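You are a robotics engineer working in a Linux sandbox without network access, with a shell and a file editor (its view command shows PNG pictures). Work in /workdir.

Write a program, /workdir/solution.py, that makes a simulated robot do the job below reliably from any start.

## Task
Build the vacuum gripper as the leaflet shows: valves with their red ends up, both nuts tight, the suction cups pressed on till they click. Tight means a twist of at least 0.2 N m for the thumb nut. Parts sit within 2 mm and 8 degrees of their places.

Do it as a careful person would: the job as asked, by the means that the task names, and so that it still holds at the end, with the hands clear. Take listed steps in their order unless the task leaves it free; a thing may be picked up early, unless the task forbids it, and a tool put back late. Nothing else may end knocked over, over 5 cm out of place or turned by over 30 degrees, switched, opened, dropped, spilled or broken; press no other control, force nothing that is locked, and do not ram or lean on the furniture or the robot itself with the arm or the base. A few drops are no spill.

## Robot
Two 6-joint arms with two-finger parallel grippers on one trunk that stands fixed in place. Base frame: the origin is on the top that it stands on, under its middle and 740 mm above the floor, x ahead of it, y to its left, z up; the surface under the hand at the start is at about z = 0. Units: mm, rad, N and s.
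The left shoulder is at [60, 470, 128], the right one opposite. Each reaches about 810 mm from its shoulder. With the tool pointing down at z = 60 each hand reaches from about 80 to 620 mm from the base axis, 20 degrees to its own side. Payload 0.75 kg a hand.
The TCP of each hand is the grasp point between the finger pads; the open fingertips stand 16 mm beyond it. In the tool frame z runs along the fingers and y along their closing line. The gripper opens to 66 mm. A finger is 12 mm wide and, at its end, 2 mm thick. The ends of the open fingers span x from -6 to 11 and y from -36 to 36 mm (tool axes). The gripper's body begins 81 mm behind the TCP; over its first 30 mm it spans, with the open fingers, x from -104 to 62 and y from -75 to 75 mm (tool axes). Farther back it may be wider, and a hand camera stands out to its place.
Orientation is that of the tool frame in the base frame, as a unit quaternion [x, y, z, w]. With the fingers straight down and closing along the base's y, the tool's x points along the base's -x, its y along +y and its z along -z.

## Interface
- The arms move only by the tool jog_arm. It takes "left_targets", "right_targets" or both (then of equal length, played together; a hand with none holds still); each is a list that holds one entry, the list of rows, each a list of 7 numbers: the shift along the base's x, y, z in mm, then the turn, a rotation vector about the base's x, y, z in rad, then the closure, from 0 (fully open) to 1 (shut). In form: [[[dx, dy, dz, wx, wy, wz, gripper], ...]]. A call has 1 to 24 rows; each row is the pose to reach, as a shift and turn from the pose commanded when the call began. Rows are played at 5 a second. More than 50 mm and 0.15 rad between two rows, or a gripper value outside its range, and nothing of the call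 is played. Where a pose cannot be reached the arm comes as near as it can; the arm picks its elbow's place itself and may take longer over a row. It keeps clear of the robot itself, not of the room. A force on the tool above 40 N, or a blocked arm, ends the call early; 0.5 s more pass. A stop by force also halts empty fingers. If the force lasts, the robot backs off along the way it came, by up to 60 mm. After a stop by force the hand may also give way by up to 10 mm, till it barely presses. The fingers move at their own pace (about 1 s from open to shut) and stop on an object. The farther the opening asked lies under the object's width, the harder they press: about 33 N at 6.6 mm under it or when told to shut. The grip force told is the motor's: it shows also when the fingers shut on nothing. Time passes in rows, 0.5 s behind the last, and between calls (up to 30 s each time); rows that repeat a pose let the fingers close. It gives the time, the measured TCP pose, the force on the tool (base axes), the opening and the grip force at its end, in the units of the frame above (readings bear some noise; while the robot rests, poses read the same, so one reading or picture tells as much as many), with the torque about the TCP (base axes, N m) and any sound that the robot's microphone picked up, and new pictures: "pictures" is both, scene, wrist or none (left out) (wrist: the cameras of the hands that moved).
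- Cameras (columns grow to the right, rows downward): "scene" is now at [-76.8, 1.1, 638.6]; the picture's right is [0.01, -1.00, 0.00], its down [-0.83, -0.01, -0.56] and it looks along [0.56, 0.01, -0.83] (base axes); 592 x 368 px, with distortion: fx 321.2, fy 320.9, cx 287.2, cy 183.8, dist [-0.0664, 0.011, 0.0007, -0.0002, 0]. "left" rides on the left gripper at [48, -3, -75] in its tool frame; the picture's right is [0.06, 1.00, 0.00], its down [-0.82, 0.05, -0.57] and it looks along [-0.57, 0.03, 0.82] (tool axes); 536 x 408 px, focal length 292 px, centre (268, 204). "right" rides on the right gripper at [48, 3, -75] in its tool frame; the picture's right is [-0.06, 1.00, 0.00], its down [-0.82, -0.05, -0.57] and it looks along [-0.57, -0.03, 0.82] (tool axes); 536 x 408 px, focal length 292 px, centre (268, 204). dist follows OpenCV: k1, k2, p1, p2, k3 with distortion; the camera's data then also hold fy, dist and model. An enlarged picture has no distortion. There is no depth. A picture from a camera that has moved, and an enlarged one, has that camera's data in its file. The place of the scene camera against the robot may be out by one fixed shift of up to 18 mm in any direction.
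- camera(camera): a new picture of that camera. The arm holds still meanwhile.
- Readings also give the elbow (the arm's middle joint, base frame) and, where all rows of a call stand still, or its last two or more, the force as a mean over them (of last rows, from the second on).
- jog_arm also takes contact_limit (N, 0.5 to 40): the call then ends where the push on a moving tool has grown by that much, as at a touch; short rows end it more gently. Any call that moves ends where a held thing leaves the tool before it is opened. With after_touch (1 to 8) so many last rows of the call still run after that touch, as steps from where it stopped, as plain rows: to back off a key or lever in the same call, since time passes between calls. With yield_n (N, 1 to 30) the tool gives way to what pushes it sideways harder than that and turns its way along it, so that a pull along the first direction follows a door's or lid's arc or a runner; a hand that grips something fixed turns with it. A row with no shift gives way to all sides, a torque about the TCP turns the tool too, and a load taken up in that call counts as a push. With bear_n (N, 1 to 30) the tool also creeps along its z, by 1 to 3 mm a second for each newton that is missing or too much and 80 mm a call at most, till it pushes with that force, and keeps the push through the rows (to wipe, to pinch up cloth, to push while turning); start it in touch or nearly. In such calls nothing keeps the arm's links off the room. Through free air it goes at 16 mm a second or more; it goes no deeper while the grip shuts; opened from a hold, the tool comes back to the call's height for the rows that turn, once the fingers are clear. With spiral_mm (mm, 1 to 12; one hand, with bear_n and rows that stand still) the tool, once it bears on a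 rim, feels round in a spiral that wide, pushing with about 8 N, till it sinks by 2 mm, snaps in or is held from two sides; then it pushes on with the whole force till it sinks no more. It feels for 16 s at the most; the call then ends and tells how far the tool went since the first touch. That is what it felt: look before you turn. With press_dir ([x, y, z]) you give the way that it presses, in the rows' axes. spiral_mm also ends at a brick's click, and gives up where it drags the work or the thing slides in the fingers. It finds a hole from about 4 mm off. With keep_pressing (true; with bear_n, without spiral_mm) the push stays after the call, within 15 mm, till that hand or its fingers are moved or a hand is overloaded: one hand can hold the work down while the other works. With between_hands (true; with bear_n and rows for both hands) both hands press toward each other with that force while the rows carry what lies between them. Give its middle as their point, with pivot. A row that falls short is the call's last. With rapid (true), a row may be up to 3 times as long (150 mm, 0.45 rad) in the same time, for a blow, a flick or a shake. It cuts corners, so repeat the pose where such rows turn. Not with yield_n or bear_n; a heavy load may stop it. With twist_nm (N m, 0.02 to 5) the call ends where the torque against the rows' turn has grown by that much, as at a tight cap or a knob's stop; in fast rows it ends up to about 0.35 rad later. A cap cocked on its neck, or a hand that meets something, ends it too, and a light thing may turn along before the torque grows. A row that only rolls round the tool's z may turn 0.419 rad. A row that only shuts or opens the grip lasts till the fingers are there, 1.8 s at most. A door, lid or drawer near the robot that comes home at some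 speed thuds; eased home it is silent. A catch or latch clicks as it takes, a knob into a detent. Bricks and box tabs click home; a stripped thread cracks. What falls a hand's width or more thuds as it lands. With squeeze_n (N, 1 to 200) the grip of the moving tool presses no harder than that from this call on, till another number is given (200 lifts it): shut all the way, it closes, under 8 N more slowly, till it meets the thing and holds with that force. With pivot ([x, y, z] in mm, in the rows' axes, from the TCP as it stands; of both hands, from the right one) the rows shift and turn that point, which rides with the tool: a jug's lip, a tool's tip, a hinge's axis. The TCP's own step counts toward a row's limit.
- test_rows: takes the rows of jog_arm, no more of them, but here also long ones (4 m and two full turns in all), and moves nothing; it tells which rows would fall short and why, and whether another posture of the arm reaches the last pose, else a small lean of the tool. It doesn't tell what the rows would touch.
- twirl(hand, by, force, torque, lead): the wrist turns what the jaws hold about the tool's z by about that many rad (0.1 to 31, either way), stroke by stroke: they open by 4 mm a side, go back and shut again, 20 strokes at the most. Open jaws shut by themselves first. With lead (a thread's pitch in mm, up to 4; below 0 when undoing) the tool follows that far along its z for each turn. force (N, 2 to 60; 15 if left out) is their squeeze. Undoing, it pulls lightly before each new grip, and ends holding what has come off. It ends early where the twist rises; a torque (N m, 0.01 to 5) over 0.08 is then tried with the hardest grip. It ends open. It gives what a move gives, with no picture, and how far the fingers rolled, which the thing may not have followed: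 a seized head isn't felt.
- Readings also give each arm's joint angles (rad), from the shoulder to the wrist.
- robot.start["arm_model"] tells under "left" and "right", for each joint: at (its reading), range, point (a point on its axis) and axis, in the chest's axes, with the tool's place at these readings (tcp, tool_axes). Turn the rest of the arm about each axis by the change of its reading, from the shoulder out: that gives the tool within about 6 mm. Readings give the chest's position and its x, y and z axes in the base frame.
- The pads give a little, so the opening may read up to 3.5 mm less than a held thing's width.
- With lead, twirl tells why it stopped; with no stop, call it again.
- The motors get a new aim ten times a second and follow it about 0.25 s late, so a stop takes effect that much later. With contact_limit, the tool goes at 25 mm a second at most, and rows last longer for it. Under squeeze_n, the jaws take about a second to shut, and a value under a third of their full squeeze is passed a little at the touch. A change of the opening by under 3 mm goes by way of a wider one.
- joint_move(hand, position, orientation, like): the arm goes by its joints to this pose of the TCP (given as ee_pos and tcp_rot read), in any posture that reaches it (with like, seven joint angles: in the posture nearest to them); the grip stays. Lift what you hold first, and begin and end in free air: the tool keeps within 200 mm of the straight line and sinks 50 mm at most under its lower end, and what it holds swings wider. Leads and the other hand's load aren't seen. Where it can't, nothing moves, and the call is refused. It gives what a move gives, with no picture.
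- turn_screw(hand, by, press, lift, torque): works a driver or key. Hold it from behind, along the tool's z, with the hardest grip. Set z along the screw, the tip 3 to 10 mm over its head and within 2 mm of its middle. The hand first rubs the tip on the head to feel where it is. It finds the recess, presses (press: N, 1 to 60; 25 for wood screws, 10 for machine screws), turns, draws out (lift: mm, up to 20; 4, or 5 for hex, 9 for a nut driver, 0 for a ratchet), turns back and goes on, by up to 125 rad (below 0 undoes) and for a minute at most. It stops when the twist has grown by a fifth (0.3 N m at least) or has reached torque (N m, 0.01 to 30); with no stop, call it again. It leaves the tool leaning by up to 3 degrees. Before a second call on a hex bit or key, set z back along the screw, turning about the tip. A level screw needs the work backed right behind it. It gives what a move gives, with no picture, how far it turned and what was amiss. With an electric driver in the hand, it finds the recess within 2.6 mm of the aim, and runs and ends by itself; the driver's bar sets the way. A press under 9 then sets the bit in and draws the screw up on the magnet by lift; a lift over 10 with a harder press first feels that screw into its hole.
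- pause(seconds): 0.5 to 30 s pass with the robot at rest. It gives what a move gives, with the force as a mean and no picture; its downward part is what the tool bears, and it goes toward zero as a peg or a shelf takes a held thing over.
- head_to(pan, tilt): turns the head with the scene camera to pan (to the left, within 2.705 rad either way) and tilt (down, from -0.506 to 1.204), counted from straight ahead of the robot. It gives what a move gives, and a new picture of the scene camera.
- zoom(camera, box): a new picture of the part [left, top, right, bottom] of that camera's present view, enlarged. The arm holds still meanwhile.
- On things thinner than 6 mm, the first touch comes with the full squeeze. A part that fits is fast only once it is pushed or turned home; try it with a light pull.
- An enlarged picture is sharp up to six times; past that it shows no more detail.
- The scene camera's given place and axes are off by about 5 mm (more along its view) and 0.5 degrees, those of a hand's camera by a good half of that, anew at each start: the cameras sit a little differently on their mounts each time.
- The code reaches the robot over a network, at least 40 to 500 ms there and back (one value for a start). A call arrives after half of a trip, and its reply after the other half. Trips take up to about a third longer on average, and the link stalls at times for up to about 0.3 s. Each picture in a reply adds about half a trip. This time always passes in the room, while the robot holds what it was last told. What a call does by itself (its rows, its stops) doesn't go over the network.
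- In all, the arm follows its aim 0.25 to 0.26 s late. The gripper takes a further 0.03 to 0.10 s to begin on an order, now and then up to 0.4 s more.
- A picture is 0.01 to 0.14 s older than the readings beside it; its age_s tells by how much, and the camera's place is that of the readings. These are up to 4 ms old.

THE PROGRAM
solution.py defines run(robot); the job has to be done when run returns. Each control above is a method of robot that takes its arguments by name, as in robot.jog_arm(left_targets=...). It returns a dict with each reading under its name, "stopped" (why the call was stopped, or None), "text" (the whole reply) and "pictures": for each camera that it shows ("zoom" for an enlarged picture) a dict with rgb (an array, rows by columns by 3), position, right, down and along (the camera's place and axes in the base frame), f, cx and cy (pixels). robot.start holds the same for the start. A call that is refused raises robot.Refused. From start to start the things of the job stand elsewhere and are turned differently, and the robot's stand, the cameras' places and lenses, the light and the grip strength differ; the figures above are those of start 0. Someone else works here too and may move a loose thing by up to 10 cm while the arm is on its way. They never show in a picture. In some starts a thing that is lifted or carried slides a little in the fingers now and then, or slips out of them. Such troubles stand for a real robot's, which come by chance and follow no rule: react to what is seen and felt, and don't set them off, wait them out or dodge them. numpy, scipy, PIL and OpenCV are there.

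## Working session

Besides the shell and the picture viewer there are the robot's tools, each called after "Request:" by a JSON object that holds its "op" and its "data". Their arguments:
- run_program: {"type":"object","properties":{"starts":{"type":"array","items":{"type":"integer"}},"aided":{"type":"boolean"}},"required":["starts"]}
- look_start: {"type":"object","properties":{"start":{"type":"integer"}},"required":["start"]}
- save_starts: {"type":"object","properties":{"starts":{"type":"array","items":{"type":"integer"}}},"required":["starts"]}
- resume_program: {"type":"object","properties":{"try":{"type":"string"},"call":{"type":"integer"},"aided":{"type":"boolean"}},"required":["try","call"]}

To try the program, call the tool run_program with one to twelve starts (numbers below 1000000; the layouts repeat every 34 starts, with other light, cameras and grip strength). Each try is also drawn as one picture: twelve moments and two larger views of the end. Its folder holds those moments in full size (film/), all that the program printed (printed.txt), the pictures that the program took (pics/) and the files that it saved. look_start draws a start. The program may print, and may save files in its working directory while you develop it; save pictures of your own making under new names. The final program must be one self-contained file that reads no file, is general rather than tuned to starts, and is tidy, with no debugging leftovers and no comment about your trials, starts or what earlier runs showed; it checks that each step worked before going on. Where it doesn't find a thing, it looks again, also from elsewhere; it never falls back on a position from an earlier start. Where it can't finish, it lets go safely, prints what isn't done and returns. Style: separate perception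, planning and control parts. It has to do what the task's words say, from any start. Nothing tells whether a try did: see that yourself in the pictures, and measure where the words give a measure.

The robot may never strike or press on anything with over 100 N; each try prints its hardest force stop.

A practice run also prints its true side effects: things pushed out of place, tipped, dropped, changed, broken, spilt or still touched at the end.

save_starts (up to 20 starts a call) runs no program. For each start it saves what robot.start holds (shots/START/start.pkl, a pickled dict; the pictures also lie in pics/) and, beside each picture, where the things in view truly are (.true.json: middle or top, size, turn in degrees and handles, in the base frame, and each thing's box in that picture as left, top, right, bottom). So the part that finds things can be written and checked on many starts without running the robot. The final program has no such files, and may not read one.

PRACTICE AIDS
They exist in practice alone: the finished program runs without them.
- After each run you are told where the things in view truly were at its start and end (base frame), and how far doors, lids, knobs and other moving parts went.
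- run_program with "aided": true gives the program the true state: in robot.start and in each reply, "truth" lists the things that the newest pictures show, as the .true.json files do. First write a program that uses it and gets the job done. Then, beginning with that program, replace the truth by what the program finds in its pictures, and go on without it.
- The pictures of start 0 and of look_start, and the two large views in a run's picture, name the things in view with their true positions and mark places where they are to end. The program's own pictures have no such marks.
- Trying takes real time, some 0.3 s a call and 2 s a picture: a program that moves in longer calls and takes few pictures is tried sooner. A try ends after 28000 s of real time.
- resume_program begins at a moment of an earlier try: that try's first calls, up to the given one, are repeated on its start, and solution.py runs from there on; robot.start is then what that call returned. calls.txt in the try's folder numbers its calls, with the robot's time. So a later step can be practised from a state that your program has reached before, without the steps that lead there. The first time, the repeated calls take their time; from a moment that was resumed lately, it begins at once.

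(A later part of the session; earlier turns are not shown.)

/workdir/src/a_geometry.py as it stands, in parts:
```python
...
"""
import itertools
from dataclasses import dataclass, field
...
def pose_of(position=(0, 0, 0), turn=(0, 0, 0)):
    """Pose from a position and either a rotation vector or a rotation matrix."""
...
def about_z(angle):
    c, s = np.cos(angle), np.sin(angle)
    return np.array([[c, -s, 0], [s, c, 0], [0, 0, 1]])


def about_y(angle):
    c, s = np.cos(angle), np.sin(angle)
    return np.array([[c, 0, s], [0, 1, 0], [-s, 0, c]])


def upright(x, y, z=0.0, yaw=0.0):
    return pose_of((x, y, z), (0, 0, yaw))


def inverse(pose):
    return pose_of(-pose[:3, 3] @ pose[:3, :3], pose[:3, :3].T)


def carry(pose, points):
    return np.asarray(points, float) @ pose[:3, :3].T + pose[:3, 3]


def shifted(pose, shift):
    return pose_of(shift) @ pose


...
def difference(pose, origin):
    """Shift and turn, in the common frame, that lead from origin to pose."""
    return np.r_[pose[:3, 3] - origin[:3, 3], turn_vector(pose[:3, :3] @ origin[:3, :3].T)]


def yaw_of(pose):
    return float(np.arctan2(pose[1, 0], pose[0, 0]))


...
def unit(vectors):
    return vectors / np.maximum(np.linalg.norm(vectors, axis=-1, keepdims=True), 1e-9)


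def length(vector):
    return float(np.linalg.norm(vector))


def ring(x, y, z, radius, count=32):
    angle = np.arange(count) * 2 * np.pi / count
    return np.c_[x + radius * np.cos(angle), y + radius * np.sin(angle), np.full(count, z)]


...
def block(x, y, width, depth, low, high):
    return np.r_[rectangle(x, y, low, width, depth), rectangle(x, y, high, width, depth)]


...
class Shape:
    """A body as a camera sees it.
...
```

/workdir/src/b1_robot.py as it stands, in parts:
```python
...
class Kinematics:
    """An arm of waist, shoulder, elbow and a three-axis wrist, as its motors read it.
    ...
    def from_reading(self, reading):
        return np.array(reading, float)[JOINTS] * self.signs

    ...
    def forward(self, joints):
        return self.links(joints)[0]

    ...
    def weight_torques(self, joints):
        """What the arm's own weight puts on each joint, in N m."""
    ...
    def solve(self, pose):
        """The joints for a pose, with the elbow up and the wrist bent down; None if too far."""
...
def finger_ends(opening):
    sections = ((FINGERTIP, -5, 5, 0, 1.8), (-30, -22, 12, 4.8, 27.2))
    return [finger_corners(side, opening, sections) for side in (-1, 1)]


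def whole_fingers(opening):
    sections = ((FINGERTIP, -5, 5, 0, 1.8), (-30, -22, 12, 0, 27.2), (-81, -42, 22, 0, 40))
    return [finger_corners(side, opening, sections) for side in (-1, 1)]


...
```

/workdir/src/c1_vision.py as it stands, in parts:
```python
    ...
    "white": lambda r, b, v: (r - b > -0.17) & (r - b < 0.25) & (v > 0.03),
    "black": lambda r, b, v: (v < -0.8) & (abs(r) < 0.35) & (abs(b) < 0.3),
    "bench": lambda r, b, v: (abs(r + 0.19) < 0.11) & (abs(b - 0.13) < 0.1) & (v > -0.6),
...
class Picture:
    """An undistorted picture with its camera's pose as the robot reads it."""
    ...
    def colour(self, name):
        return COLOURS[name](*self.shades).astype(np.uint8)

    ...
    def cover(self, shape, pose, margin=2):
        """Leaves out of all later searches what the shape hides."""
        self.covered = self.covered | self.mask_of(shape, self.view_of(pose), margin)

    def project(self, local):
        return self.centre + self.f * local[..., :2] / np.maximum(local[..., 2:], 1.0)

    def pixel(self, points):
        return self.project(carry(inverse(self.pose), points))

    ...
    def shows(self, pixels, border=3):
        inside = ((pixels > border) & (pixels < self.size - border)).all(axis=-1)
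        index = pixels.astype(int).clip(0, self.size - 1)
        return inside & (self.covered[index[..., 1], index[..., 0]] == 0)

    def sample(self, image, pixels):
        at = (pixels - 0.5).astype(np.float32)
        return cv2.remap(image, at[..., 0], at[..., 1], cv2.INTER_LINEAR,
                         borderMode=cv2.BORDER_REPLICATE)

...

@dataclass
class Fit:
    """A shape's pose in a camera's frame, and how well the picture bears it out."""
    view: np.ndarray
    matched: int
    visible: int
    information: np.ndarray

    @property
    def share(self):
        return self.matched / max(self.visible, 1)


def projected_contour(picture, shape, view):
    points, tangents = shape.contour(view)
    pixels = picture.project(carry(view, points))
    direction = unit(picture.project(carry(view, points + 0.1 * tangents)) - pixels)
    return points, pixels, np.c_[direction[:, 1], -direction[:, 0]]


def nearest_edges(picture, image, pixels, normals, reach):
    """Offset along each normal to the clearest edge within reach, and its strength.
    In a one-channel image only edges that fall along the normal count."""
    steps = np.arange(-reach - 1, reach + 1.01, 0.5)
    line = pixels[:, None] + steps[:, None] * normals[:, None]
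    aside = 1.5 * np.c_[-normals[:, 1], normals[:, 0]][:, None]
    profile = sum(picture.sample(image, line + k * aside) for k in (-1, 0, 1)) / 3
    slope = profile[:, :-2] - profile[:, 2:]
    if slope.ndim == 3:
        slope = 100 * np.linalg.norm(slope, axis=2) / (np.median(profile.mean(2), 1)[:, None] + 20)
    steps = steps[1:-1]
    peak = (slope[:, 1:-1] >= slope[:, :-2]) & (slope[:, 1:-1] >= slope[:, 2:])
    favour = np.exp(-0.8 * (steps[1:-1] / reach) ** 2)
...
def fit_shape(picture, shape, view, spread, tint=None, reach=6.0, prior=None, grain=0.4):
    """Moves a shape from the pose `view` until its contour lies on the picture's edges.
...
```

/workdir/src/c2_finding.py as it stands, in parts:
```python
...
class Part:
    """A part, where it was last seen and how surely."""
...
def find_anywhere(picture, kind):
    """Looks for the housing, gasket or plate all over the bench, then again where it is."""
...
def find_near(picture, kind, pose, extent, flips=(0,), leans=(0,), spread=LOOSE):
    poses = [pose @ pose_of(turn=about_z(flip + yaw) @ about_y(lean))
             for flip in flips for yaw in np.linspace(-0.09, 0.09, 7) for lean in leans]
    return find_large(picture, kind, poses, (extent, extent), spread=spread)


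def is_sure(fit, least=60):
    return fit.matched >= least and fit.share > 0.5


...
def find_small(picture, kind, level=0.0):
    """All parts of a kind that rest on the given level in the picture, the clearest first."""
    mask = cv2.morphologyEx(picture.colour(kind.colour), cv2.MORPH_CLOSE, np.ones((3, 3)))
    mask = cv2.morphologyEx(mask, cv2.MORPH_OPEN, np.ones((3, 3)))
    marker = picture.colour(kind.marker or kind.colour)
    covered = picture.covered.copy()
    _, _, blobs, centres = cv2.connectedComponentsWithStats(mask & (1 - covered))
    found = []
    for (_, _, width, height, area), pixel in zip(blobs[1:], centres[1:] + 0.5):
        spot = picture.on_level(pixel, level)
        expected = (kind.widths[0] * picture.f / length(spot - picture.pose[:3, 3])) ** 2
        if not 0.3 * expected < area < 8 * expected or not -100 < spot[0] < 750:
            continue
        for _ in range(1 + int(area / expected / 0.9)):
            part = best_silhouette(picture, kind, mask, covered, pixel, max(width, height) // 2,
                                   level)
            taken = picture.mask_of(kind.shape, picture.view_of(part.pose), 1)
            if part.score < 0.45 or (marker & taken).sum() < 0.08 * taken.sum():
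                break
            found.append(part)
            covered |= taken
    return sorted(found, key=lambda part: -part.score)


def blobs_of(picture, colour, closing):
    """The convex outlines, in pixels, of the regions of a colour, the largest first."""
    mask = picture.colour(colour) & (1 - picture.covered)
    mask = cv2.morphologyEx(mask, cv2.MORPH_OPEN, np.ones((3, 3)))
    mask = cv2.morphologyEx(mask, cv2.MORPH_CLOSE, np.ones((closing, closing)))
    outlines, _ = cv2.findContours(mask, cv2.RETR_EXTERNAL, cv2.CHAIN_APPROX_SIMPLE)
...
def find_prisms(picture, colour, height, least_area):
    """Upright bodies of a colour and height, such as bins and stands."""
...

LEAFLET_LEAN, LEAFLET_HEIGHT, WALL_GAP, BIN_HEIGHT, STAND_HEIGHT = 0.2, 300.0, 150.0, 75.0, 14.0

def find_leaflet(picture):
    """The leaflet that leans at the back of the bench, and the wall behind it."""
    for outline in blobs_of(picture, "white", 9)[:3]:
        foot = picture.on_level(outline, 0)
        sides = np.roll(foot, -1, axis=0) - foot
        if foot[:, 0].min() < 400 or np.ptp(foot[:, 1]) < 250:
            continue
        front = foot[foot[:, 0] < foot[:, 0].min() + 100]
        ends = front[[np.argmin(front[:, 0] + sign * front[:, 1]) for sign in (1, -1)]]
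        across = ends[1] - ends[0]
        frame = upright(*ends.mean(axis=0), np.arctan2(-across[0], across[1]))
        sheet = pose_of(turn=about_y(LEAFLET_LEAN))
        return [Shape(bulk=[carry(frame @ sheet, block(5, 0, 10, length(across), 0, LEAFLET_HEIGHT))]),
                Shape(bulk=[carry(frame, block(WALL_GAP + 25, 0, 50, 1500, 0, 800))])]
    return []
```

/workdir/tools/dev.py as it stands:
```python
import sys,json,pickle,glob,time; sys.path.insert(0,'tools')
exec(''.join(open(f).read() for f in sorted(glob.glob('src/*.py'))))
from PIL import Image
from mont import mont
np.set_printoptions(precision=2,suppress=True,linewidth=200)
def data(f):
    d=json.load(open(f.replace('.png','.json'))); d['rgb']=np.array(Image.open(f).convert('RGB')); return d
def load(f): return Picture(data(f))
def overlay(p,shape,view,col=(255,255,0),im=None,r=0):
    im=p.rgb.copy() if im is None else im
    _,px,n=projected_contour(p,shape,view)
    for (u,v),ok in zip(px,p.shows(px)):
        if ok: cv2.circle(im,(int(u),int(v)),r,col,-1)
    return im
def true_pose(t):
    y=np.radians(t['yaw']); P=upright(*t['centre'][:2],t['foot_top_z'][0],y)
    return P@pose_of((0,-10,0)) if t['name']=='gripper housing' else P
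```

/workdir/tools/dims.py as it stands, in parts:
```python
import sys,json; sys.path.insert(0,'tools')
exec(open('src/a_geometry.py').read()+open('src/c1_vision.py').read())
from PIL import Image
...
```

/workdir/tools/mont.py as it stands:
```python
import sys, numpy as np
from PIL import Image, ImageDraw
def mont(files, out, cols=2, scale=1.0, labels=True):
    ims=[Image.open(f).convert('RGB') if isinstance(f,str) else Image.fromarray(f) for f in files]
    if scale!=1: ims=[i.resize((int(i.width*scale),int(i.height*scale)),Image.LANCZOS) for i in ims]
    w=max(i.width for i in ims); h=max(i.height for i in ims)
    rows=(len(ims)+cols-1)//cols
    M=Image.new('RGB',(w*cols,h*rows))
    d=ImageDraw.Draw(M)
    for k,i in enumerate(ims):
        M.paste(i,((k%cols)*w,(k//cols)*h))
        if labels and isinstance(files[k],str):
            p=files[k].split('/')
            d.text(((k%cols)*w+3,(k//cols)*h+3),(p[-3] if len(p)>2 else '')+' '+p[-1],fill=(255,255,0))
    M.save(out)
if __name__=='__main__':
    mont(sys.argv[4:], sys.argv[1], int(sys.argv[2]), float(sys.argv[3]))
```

View /workdir/v/a.png

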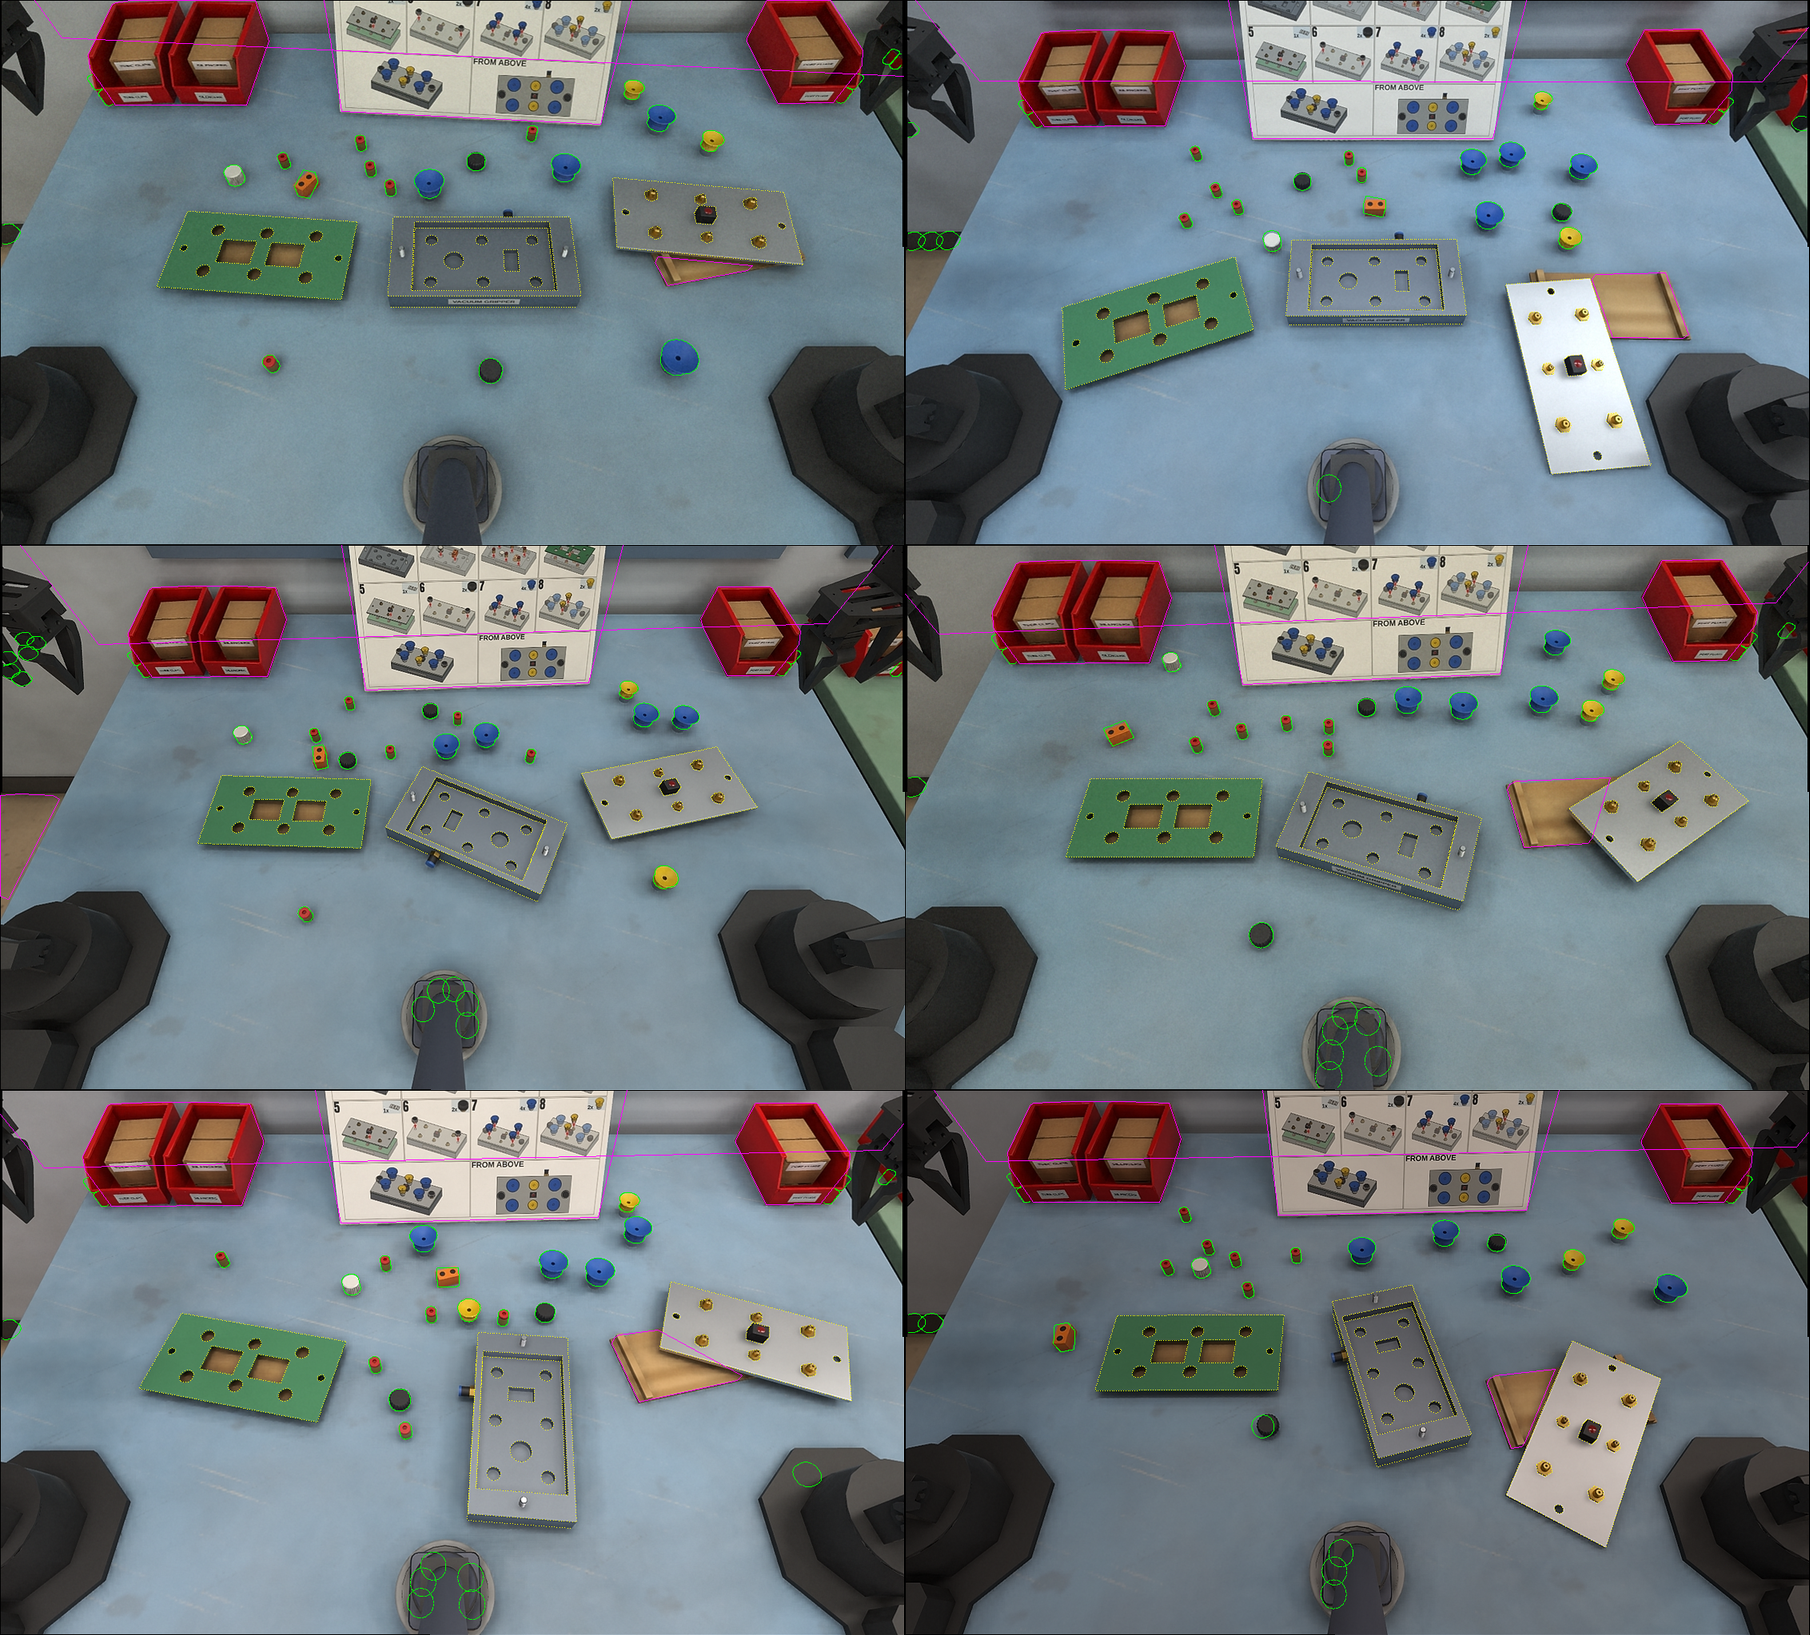

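```bash
cd /workdir; python - <<'E'
s=open('src/c1_vision.py').read()
s=s.replace('''(v < -0.8) & (abs(r) < 0.35) & (abs(b) < 0.3),''','''(v < -0.8) & (r - b > -0.26) & (r - b < 0.3) & (abs(r) < 0.3),''')
open('src/c1_vision.py','w').write(s)
s=open('src/c2_finding.py').read()
s=s.replace('''            found.append(part)
            covered |= taken
    return sorted(found, key=lambda part: -part.score)
''','''            found.append(part)
            covered |= taken
    return sorted(found, key=lambda part: -part.score)


def bench_share(picture, spot, radius):
    """How much of a circle on the bench shows the bare bench."""
    pixels = picture.pixel(ring(spot[0], spot[1], 0, radius))
    return float(picture.sample(picture.colour("bench"), pixels[None]).mean())
''')
s=s.replace('''        sides = np.roll(foot, -1, axis=0) - foot
''','')
s=s.replace("= 0.2, 300.0, 150.0,","= 0.26, 300.0, 190.0,")
s+='''

@dataclass
class Survey:
    """What the scene camera shows."""
    picture: Picture
    large: dict
    small: list
    furniture: list
    stands: list


def survey_bench(picture, large_kinds, covering=()):
    """Finds the furniture, the given large parts and all small parts that rest on the bench.
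    `covering` holds parts whose places are known."""
    large = {}
    for part in covering:
        picture.cover(part.kind.shape, part.pose, 3)
    for kind in large_kinds:
        fit = find_anywhere(picture, kind)
        if is_sure(fit, 150):
            large[kind] = Part(kind, picture.pose @ fit.view, fit.share)
            picture.cover(kind.shape, large[kind].pose, 3)
    leaflet, bins = find_leaflet(picture), find_prisms(picture, "red", BIN_HEIGHT, 2500)
    for shape in leaflet[:1] + bins:
        picture.cover(shape, np.eye(4), 1)
    stands = find_prisms(picture, "wood", STAND_HEIGHT, 1500)
    small = [part for kind in SMALL_PARTS for part in find_small(picture, kind)
             if bench_share(picture, part.middle, 32) > 0.3
             and all(shape.distance(part.middle[None])[0] > 6 for shape in leaflet + bins)]
    return Survey(picture, large, small, leaflet + bins, stands)
'''
open('src/c2_finding.py','w').write(s)
E
cat > src/c3_calibration.py <<'E'


class ArmModel:
    """Where the hand and its camera truly are at given joint readings.

    `errors` holds, in units of their likely size, the joints' offsets, their give under the
    arm's weight, and the shift and turn of the camera on its mount.
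    """
    LIKELY = np.r_[[0.03] * 6, 0.003, 0.003, 0.02, 0.02, [3.0] * 3, [0.005] * 3]

    def __init__(self, kinematics, read_mount):
        self.kinematics = kinematics
        self.read_mount = read_mount
        self.errors = np.zeros(len(self.LIKELY))
        self.fingers_at = None

    def joint_errors(self, joints):
        errors = self.errors * self.LIKELY
        return errors[:6] + np.r_[0, errors[6:10], 0] * self.kinematics.weight_torques(joints)

    @property
    def mount(self):
        """The camera's pose on the last link."""
        errors = (self.errors * self.LIKELY)[10:]
        return pose_of(self.read_mount[:3, 3] + errors[:3],
                       pose_of(turn=errors[3:])[:3, :3] @ self.read_mount[:3, :3])

    @property
    def finger_shift(self):
        """The grasp point on the last link, as the camera shows it."""
        return np.zeros(3) if self.fingers_at is None else carry(self.mount, self.fingers_at)

    def last_link(self, joints):
        return self.kinematics.forward(joints + self.joint_errors(joints))

    def camera(self, joints):
        return self.last_link(joints) @ self.mount

    def tool(self, joints):
        return self.last_link(joints) @ pose_of(self.finger_shift)

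    def joints_for(self, tool):
        """The readings at which the tool has the given pose; None if it is out of reach."""
        true = self.kinematics.solve(tool @ pose_of(-self.finger_shift))
        return None if true is None else true - self.joint_errors(true - self.joint_errors(true))


def find_fingers(picture, model, opening):
    """Where the grasp point lies in the hand camera's frame; None if the fingers are unclear."""
    view = inverse(model.mount) @ pose_of(model.finger_shift)
    shape = Shape(finger_ends(opening))
    picture = copy.copy(picture)
    picture.covered = np.zeros_like(picture.covered)
    picture.covered[int(picture.project(carry(view, (0, 0, -18)))[1]):] = 1
    spread = np.array([5, 5, 5, 1e-4, 1e-4, 1e-4])
    for reach in (18, 8, 4):
        fit = fit_shape(picture, shape, view, spread, DARK, reach, grain=0.6)
        view = fit.view
    return view[:3, 3] if fit.share > 0.4 else None


def whitening(fit, camera):
    """Weights for the shift and turn by which a camera pose misses the one that a fit gives."""
    body = camera @ fit.view
    lever = np.cross(np.eye(3), camera[:3, 3] - body[:3, 3])
    to_camera = np.block([[np.eye(3), lever.T], [np.zeros((3, 3)), np.eye(3)]]) @ np.kron(
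        np.eye(2), body[:3, :3])
    scatter = to_camera @ np.linalg.inv(fit.information) @ to_camera.T
    return np.linalg.cholesky(np.linalg.inv(scatter + np.diag([0.4] * 3 + [0.002] * 3) ** 2)).T


def calibrate(models, sightings, housing):
    """Sets the arms' errors from sightings (model, joints, fit) of the housing, and gives the
    housing's pose. `housing` is where the scene camera puts it."""
    weights = [whitening(fit, model.camera(joints)) for model, joints, fit in sightings]

    def housing_at(values):
        return upright(*(housing[:2, 3] + 12 * values[:2]), 0, yaw_of(housing) + 0.02 * values[2])

    def misses(values):
        for model, errors in zip(models, np.split(values[3:], len(models))):
            model.errors = errors
        pose = housing_at(values)
        return np.concatenate([values] + [
            weight @ difference(model.camera(joints), pose @ inverse(fit.view))
            for (model, joints, fit), weight in zip(sightings, weights)])

    start = np.concatenate([np.zeros(3)] + [model.errors for model in models])
    values = least_squares(misses, start, loss="soft_l1", f_scale=3.0, max_nfev=12).x
    misses(values)
    return housing_at(values)
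E
sed -i 's/^import itertools/import copy\nimport itertools/' src/a_geometry.py
cat > src/d_planning.py <<'E'


# ======================================================================================
# Planning
# ======================================================================================

FINGERS_DOWN = np.diag([-1.0, 1.0, -1.0])
LONGEST_STRETCH = 0.982     # of the straight arm
HOVER = 30.0                # of the fingertips over a part before they take it
FINGER_GAP = 7.0            # on each side of a part that the fingers come down on


def tool_down(position, yaw, tilt=0.0):
    """The fingers point down and close across `yaw`; a tilt makes them point along it."""
    return pose_of(position, about_z(yaw) @ FINGERS_DOWN @ about_y(-tilt))


def surface_points(corners, spacing):
    """Points on the edges and across the faces of a convex body."""
    corners = np.asarray(corners, float)
    points = [corners]
    for triangle in ConvexHull(corners).simplices:
        for start, end in itertools.combinations(corners[triangle], 2):
            points.append(np.linspace(start, end, int(length(end - start) / spacing) + 2))
    points = np.concatenate(points)
    return points[np.unique(np.round(points / spacing * 2), axis=0, return_index=True)[1]]


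FINGER_POINTS = [surface_points(corners, 6.0) for corners in whole_fingers(0.0)]
BODY_POINTS = np.concatenate([surface_points(corners, 20.0)
                              for corners in (*HAND_BODY, HAND_CAMERA)])


def hand_points(opening):
    return np.r_[FINGER_POINTS[0] - (0, opening / 2, 0), FINGER_POINTS[1] + (0, opening / 2, 0),
                 BODY_POINTS]


def load_points(kind, held):
    """Points on a part with the pose `held` in the tool's frame."""
    spacing = 8.0 if kind in SMALL_PARTS else 16.0
    corners = np.concatenate([solid.corners for solid in kind.shape.solids])
    return carry(held, surface_points(corners[ConvexHull(corners).vertices], spacing))


class Obstacles:
    """The bodies that a hand has to keep off."""

    def __init__(self, shapes, parts):
        self.bodies = [(solid, np.eye(4)) for shape in shapes for solid in shape.solids]
        self.bodies += [(solid, inverse(part.pose)) for part in parts
                        for solid in part.kind.shape.solids]

    def clearance(self, points, enough=20.0):
        least = min(enough, points[:, 2].min() + 5)
        for solid, to_body in self.bodies:
            middle = (solid.middle - to_body[:3, 3]) @ to_body[:3, :3]
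            near = points[np.square(points - middle).sum(axis=1) < (solid.radius + enough) ** 2]
            if len(near):
                least = min(least, solid.distance(carry(to_body, near)).min())
        return least


def posture_cost(model, tool):
    """How awkward a pose is for an arm; infinite if the arm can't work there."""
    kinematics, joints = model.kinematics, model.joints_for(tool)
    if joints is None or joints[4] < 0.3 or (
            np.minimum(joints - kinematics.limits[:, 0], kinematics.limits[:, 1] - joints).min()
            < 0.12):
        return np.inf
    stretch = np.cos((joints[2] - kinematics.bend) / 2)
    if stretch > LONGEST_STRETCH:
        return np.inf
    return 30 * max(stretch - 0.92, 0) + 0.15 * abs(joints[5]) + 0.5 * abs(joints[3])


@dataclass
class Hold:
    """One way to hold a kind of part: the tool's pose in the part's frame."""
    tool: np.ndarray
    width: float
    tilt: float


def holds_for(kind, upright_only=False):
    tilts = [0.0] if upright_only else np.radians([0, 8, 16, 24, 32])
    if not kind.is_round:
        tilts = np.unique(np.r_[tilts, np.negative(tilts)])
    for (index, width), tilt in itertools.product(enumerate(kind.widths), tilts):
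        tips = tool_down((0, 0, kind.height - kind.grip_depth), np.pi / 2 * (1 - index), tilt)
        yield Hold(tips @ pose_of(turn=(0, 0, 0)) @ grip_offset(tilt), width, tilt)


def grip_offset(tilt):
    """From the point that the fingertips reach on a part's axis to the grasp point. Tilted
    fingers cross the axis halfway up their hold."""
    return pose_of((-4 * np.sin(tilt), 0, -FINGERTIP))


def like_poses(kind, pose):
    """The poses in which a part looks the same."""
    count = 24 if kind.is_round else 2
    return [pose @ upright(0, 0, 0, 2 * np.pi * k / count) for k in range(count)]


def best_stance(model, hold, kind, pose, opening, obstacles, rise, bound=np.inf):
    """The cost and the pose, among those that look the same, in which an arm best holds a part.
    The hand must also be able to rise from there."""
    points = hand_points(opening)
    options = []
    for like in like_poses(kind, pose):
        tool = like @ hold.tool
        cost = posture_cost(model, shifted(tool, (0, 0, rise)))
        if cost < bound:
            options.append((cost + posture_cost(model, tool), like, tool))
    best = (bound, None)
    for cost, like, tool in sorted(options, key=lambda option: option[0]):
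        if cost >= best[0]:
            break
        room = obstacles.clearance(carry(tool, points))
        cost += 0.08 * max(20 - room, 0) + max(5 - room, 0) + (50 if room < 1 else 0)
        if cost < best[0]:
            best = (cost, like)
    return best if best[1] is not None else (np.inf, None)


@dataclass
class Transfer:
    """An arm takes a part from one pose to another in one hold."""
    cost: float
    arm: str = None
    hold: Hold = None
    source: np.ndarray = None
    target: np.ndarray = None


def plan_transfer(models, part, target, obstacles, upright_only=False):
    best = Transfer(np.inf)
    kind = part.kind
    for name, model in models.items():
        for hold in sorted(holds_for(kind, upright_only), key=lambda hold: abs(hold.tilt)):
            cost = 4 * abs(hold.tilt)
            placing, at_target = best_stance(model, hold, kind, target, hold.width + 8, obstacles,
                                             25, best.cost - cost)
            if at_target is None:
                continue
            picking, at_source = best_stance(
                model, hold, kind, part.pose, hold.width + 2 * FINGER_GAP, obstacles,
                HOVER + kind.grip_depth, best.cost - cost - placing)
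            if at_source is not None:
                best = Transfer(cost + placing + picking, name, hold, at_source, at_target)
    return best


def between(start, end, share):
    change = share * difference(end, start)
    return pose_of(start[:3, 3] + change[:3], pose_of(turn=change[3:])[:3, :3] @ start[:3, :3])


def within_reach(model, tool):
    """The joints for a pose, drawn in toward the shoulder as far as the arm's length needs."""
    inward = unit((model.kinematics.shoulder - tool[:3, 3]) * (1, 1, 0))
    for distance in range(0, 400, 4):
        joints = model.joints_for(shifted(tool, distance * inward))
        if joints is not None and np.cos((joints[2] - model.kinematics.bend) / 2) < 0.992:
            return joints
    raise Setback("a pose lies beyond the arm's reach")


def straight_path(model, start, goal, step, turn_step=0.1):
    """Joints along a straight line of the tool."""
    change = difference(goal, start)
    count = int(max(length(change[:3]) / step, length(change[3:]) / turn_step)) + 1
    return [within_reach(model, between(start, goal, k / count)) for k in range(1, count + 1)]


def plan_route(model, joints, goal, points, obstacles, step):
    """Joints along a way that rises, crosses over everything and comes down on the goal.
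    `points` lie on the hand and on what it holds."""
    start = model.tool(joints)
    hangs = max(pose[2, 3] - carry(pose, points)[:, 2].min() for pose in (start, goal))
    best = (-np.inf, None)
    for level, draw_in in itertools.product((65, 85, 110, 150), (0, 60, 140)):
        tops = [shifted(pose, (0, 0, max(level + hangs - pose[2, 3], 0))) for pose in (start, goal)]
        first, last = (within_reach(model, top) for top in tops)
        count = int(max(length(tops[1][:3, 3] - tops[0][:3, 3]) / step * 1.2,
                        abs(last - first).max() / 0.1)) + 1
        across = []
        for share in np.linspace(0, 1, count + 1):
            pose = model.tool(first + share * (last - first))
            inward = unit((model.kinematics.shoulder - pose[:3, 3]) * (1, 1, 0))
            pose[:3, 3] += draw_in * np.sin(np.pi * share) * inward
            pose[2, 3] = tops[0][2, 3] + share * (tops[1][2, 3] - tops[0][2, 3])
            across.append(pose)
        room = min(obstacles.clearance(carry(pose, points)) for pose in across)
        if room > best[0] + 1:
            best = (room, tops, across)
        if room >= 17:
            break
    _, tops, across = best
    return (straight_path(model, start, tops[0], step)
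            + [within_reach(model, pose) for pose in across]
            + [within_reach(model, tops[1])] + straight_path(model, tops[1], goal, 0.6 * step))


class Setback(Exception):
    """A step has not gone as planned."""
E
cat > src/e_control.py <<'E'


# ======================================================================================
# Control
# ======================================================================================

class Arm:
    """Moves one arm to true poses, making up for the friction and the sag of its joints."""
    MOST_ROWS = 24

    def __init__(self, robot, name):
        self.robot, self.name = robot, name
        start = robot.start
        self.kinematics = Kinematics(start["arm_model"][name], np.array(start[f"{name}_ee_pos"]))
        self.read(start)
        camera = Picture(start["pictures"][name]).read_pose
        self.model = ArmModel(self.kinematics, inverse(self.kinematics.forward(self.joints)) @ camera)
        self.slack = np.zeros(6)    # -1 to 1: how far each joint's friction is wound up
        self.closure = 0.0

    def read(self, reply):
        joints = self.kinematics.from_reading(reply[f"{self.name}_joint angles"])
        jacobian = self.kinematics.jacobian(joints)[:3]
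        miss = reply[f"{self.name}_ee_pos"] - self.kinematics.forward(joints)[:3, 3]
        self.joints = joints + jacobian.T @ np.linalg.solve(jacobian @ jacobian.T + 1e5 * np.eye(3),
                                                            miss)
        self.opening = reply[f"{self.name}_gripper_width"]
        self.reply = reply
        return reply

    @property
    def tool(self):
        return self.model.tool(self.joints)

    def _sag_and_play(self, joints):
        load = self.kinematics.weight_torques(joints)
        return (-0.0022 * load * (0, 1, 1, 0, 0, 0),
                np.array([0.002, 0.004 + 0.0014 * abs(load[1]), 0.008, 0.0023, 0.003, 0.0023]))

    def _aim(self, joints, slack):
        sag, play = self._sag_and_play(joints)
        return joints + sag + play * slack

    def jog(self, rows, **options):
        rows = [[*map(float, row), float(self.closure)] for row in rows]
        return self.read(self.robot.jog_arm(**{f"{self.name}_targets": [rows]}, **options))

    def follow(self, path, **options):
        """Goes along a list of joint readings. Gives the reason if it was stopped."""
        origin = aim = self._aim(self.joints, self.slack)
        aims, joints, slack = [], self.joints, self.slack
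        for point in path:
            slack = np.clip(slack + (point - joints) / 0.001, -1, 1)
            goal = self._aim(point, slack)
            step = difference(self.kinematics.forward(goal), self.kinematics.forward(aim))
            count = int(max(length(step[:3]) / 46, length(step[3:]) / 0.135)) + 1
            aims += list(np.linspace(aim, goal, count + 1)[1:])
            aim, joints = goal, point
        for batch in np.array_split(aims, -(-len(aims) // self.MOST_ROWS)):
            base = self.kinematics.forward(origin)
            reply = self.jog([difference(self.kinematics.forward(aim), base) for aim in batch],
                             **options)
            origin = batch[-1]
            if reply["stopped"]:
                self.slack = np.zeros(6)
                return reply["stopped"]
        sag, play = self._sag_and_play(self.joints)
        self.slack = np.clip(0.5 * slack + 0.5 * (origin - sag - self.joints) / play, -1, 1)
        return None

    def move(self, goal, step=15.0, **options):
        """Goes straight to a pose of the tool, by `step` mm a row."""
        return self.follow(straight_path(self.model, self.tool, goal, step), **options)

    def miss(self, goal):
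        """How far the tool is off a pose: sideways, upward and in angle."""
        change = difference(self.tool, goal)
        return length(change[:2]), change[2], length(change[3:])

    def settle(self, goal, sideways=0.7, upward=1.5):
        """Corrects the tool's pose until it is near enough to the goal."""
        for _ in range(4):
            side, up, angle = self.miss(goal)
            if side < sideways and abs(up) < upward and angle < 0.008:
                break
            self.move(goal, 8.0)

    def open_to(self, opening):
        self.closure = float(np.clip(1 - opening / FULL_OPENING, 0, 1))
        self.jog([np.zeros(6)])

    def shut(self, force):
        self.closure = 1.0
        self.jog([np.zeros(6)], squeeze_n=float(force))

    def look(self):
        """A picture of the hand's camera, with the fingers left out."""
        picture = Picture(self.robot.camera(camera=self.name)["pictures"][self.name])
        picture.pose = self.model.camera(self.joints)
        picture.cover(Shape(whole_fingers(self.opening + 1)), self.tool,
                      22 if self.model.fingers_at is None else 4)
        return picture
E
```

```text
(no output)
```

```bash
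cd /workdir; cat > /tmp/k.py <<'E'
exec(open('tools/dev.py').read())
ims=[]
for s in (1,4,6):
    d=pickle.load(open(f'runs/004_start{s}/rec.pkl','rb')); H=d['H']; H=upright(*H['centre'][:2],0,np.radians(H['yaw']))@pose_of((0,-10,0))
    st=pickle.load(open(f'shots/{s}/start.pkl','rb'))
    class R: start=st
    arms=[Arm(R,h) for h in('left','right')]; S=[]; H0=shifted(H,(12,-10,0))@upright(0,0,0,.015); t0=time.time()
    for a in arms:
        o=[];F=[]
        for r in d['rec'][a.name]:
            if r['pic'] is None: continue
            a.read({a.name+'_joint angles':r['q'],a.name+'_ee_pos':r['p'],a.name+'_gripper_width':66.})
            p=Picture(r['pic']); p.pose=a.model.camera(a.joints); fg=find_fingers(p,a.model,66.); F.append(fg if fg is not None else [np.nan]*3)
            p.cover(Shape(whole_fingers(67)),a.tool,22)
            f=find_near(p,HOUSING,H0,60); o.append('%d/%d'%(f.matched,f.visible))
            if is_sure(f): S.append((a.model,a.joints,f))
            if len(o)%5==1:
                im=overlay(p,HOUSING.shape,f.view,r=1); im[p.covered>0]//=2; p.covered*=0; ims.append(overlay(p,Shape(finger_ends(66)),pose_of(F[-1],a.model.mount[:3,:3].T),(255,0,0),im))
        a.F=np.nanmedian(F,0); print(s,a.name,*o,np.nanstd(F,0),np.isnan(F).sum())
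    t1=time.time(); He=calibrate([a.model for a in arms],S,H0); print('t',t1-t0,time.time()-t1,difference(He,H))
    for a in arms:
        a.model.fingers_at=a.F; e=a.model.errors*a.model.LIKELY; print('  ',np.degrees(e[:6]),e[6:10]*1e3,e[10:13],np.degrees(e[13:]),'finger',a.model.finger_shift)
mont(ims,'v/a.png',6,.55)
E
python /tmp/k.py
```

```text
1 left 531/548 483/488 495/558 469/498 562/598 566/586 429/431 526/552 550/626 527/565 468/503 521/560 457/462 449/469 [0.01 0.02 0.05] 0
1 right 513/525 401/439 450/486 509/545 509/541 499/515 495/529 456/474 518/526 425/462 505/515 382/388 459/486 526/553 [0.03 0.85 0.81] 6
t 5.156974792480469 1.8116283416748047 [-3.32  0.7   0.    0.    0.    0.  ]
   [-0.87 -0.18 -0.25  1.92  0.41  0.96] [0.35 0.79 4.84 4.61] [-3.1  -0.82  1.98] [-0.18  0.22  0.03] finger [ 3.41 -0.4   0.06]
   [ 0.07 -0.29  0.31  0.52  0.04 -2.56] [ 0.06 -0.1   1.72 -0.25] [-4.44  1.74  1.4 ] [-0.07 -0.   -0.08] finger [3.56 0.09 0.27]
4 left 310/604 436/476 167/481 696/713 472/507 494/500 533/576 379/590 225/635 399/635 273/557 518/553 572/596 265/472 [0.02 0.03 0.06] 0
4 right 490/493 556/560 540/552 521/542 438/444 561/576 448/451 391/396 592/596 497/515 591/604 467/478 633/636 506/509 [0.   0.05 0.05] 36
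t 5.163354158401489 1.624328851699829 [-3.58  3.27  0.    0.    0.    0.  ]
   [ 1.02 -2.7   0.42 -3.57  1.74 -1.34] [ 3.55  2.03 10.83  9.45] [ 0.71  2.73 -1.22] [ 0.23  0.61 -0.06] finger [1.39 1.28 3.01]
   [ 0.08 -0.26  0.01  1.82 -0.44 -1.9 ] [ 0.19  0.15  4.39 -1.91] [-2.46  1.15 -0.02] [-0.09  0.19 -0.06] finger [3.33 0.36 0.42]
6 left 372/577 564/581 466/490 394/401 581/613 475/482 509/552 540/554 506/512 392/394 513/530 363/542 674/689 572/589 [0.01 0.02 0.04] 0
6 right 643/711 560/568 516/554 448/481 592/606 577/599 597/621 499/524 685/712 599/616 382/394 483/505 451/466 509/546 [0.01 0.02 0.04] 0
t 4.867822170257568 1.8177766799926758 [-5.74 -1.68  0.    0.    0.   -0.  ]
   [-0.16 -0.46  0.06 -1.17  0.83  0.2 ] [ 0.87  0.28  8.49 10.36] [ 2.45 -1.95 -2.48] [-0.08  0.1   0.02] finger [ 2.55 -0.69 -0.82]
   [ 1.12 -0.36  0.6  -2.16  0.75 -0.29] [ 0.48 -1.28  2.45  0.99] [ 2.23  0.11 -2.06] [ 0.02 -0.06 -0.01] finger [ 3.32  0.33 -0.92]
```

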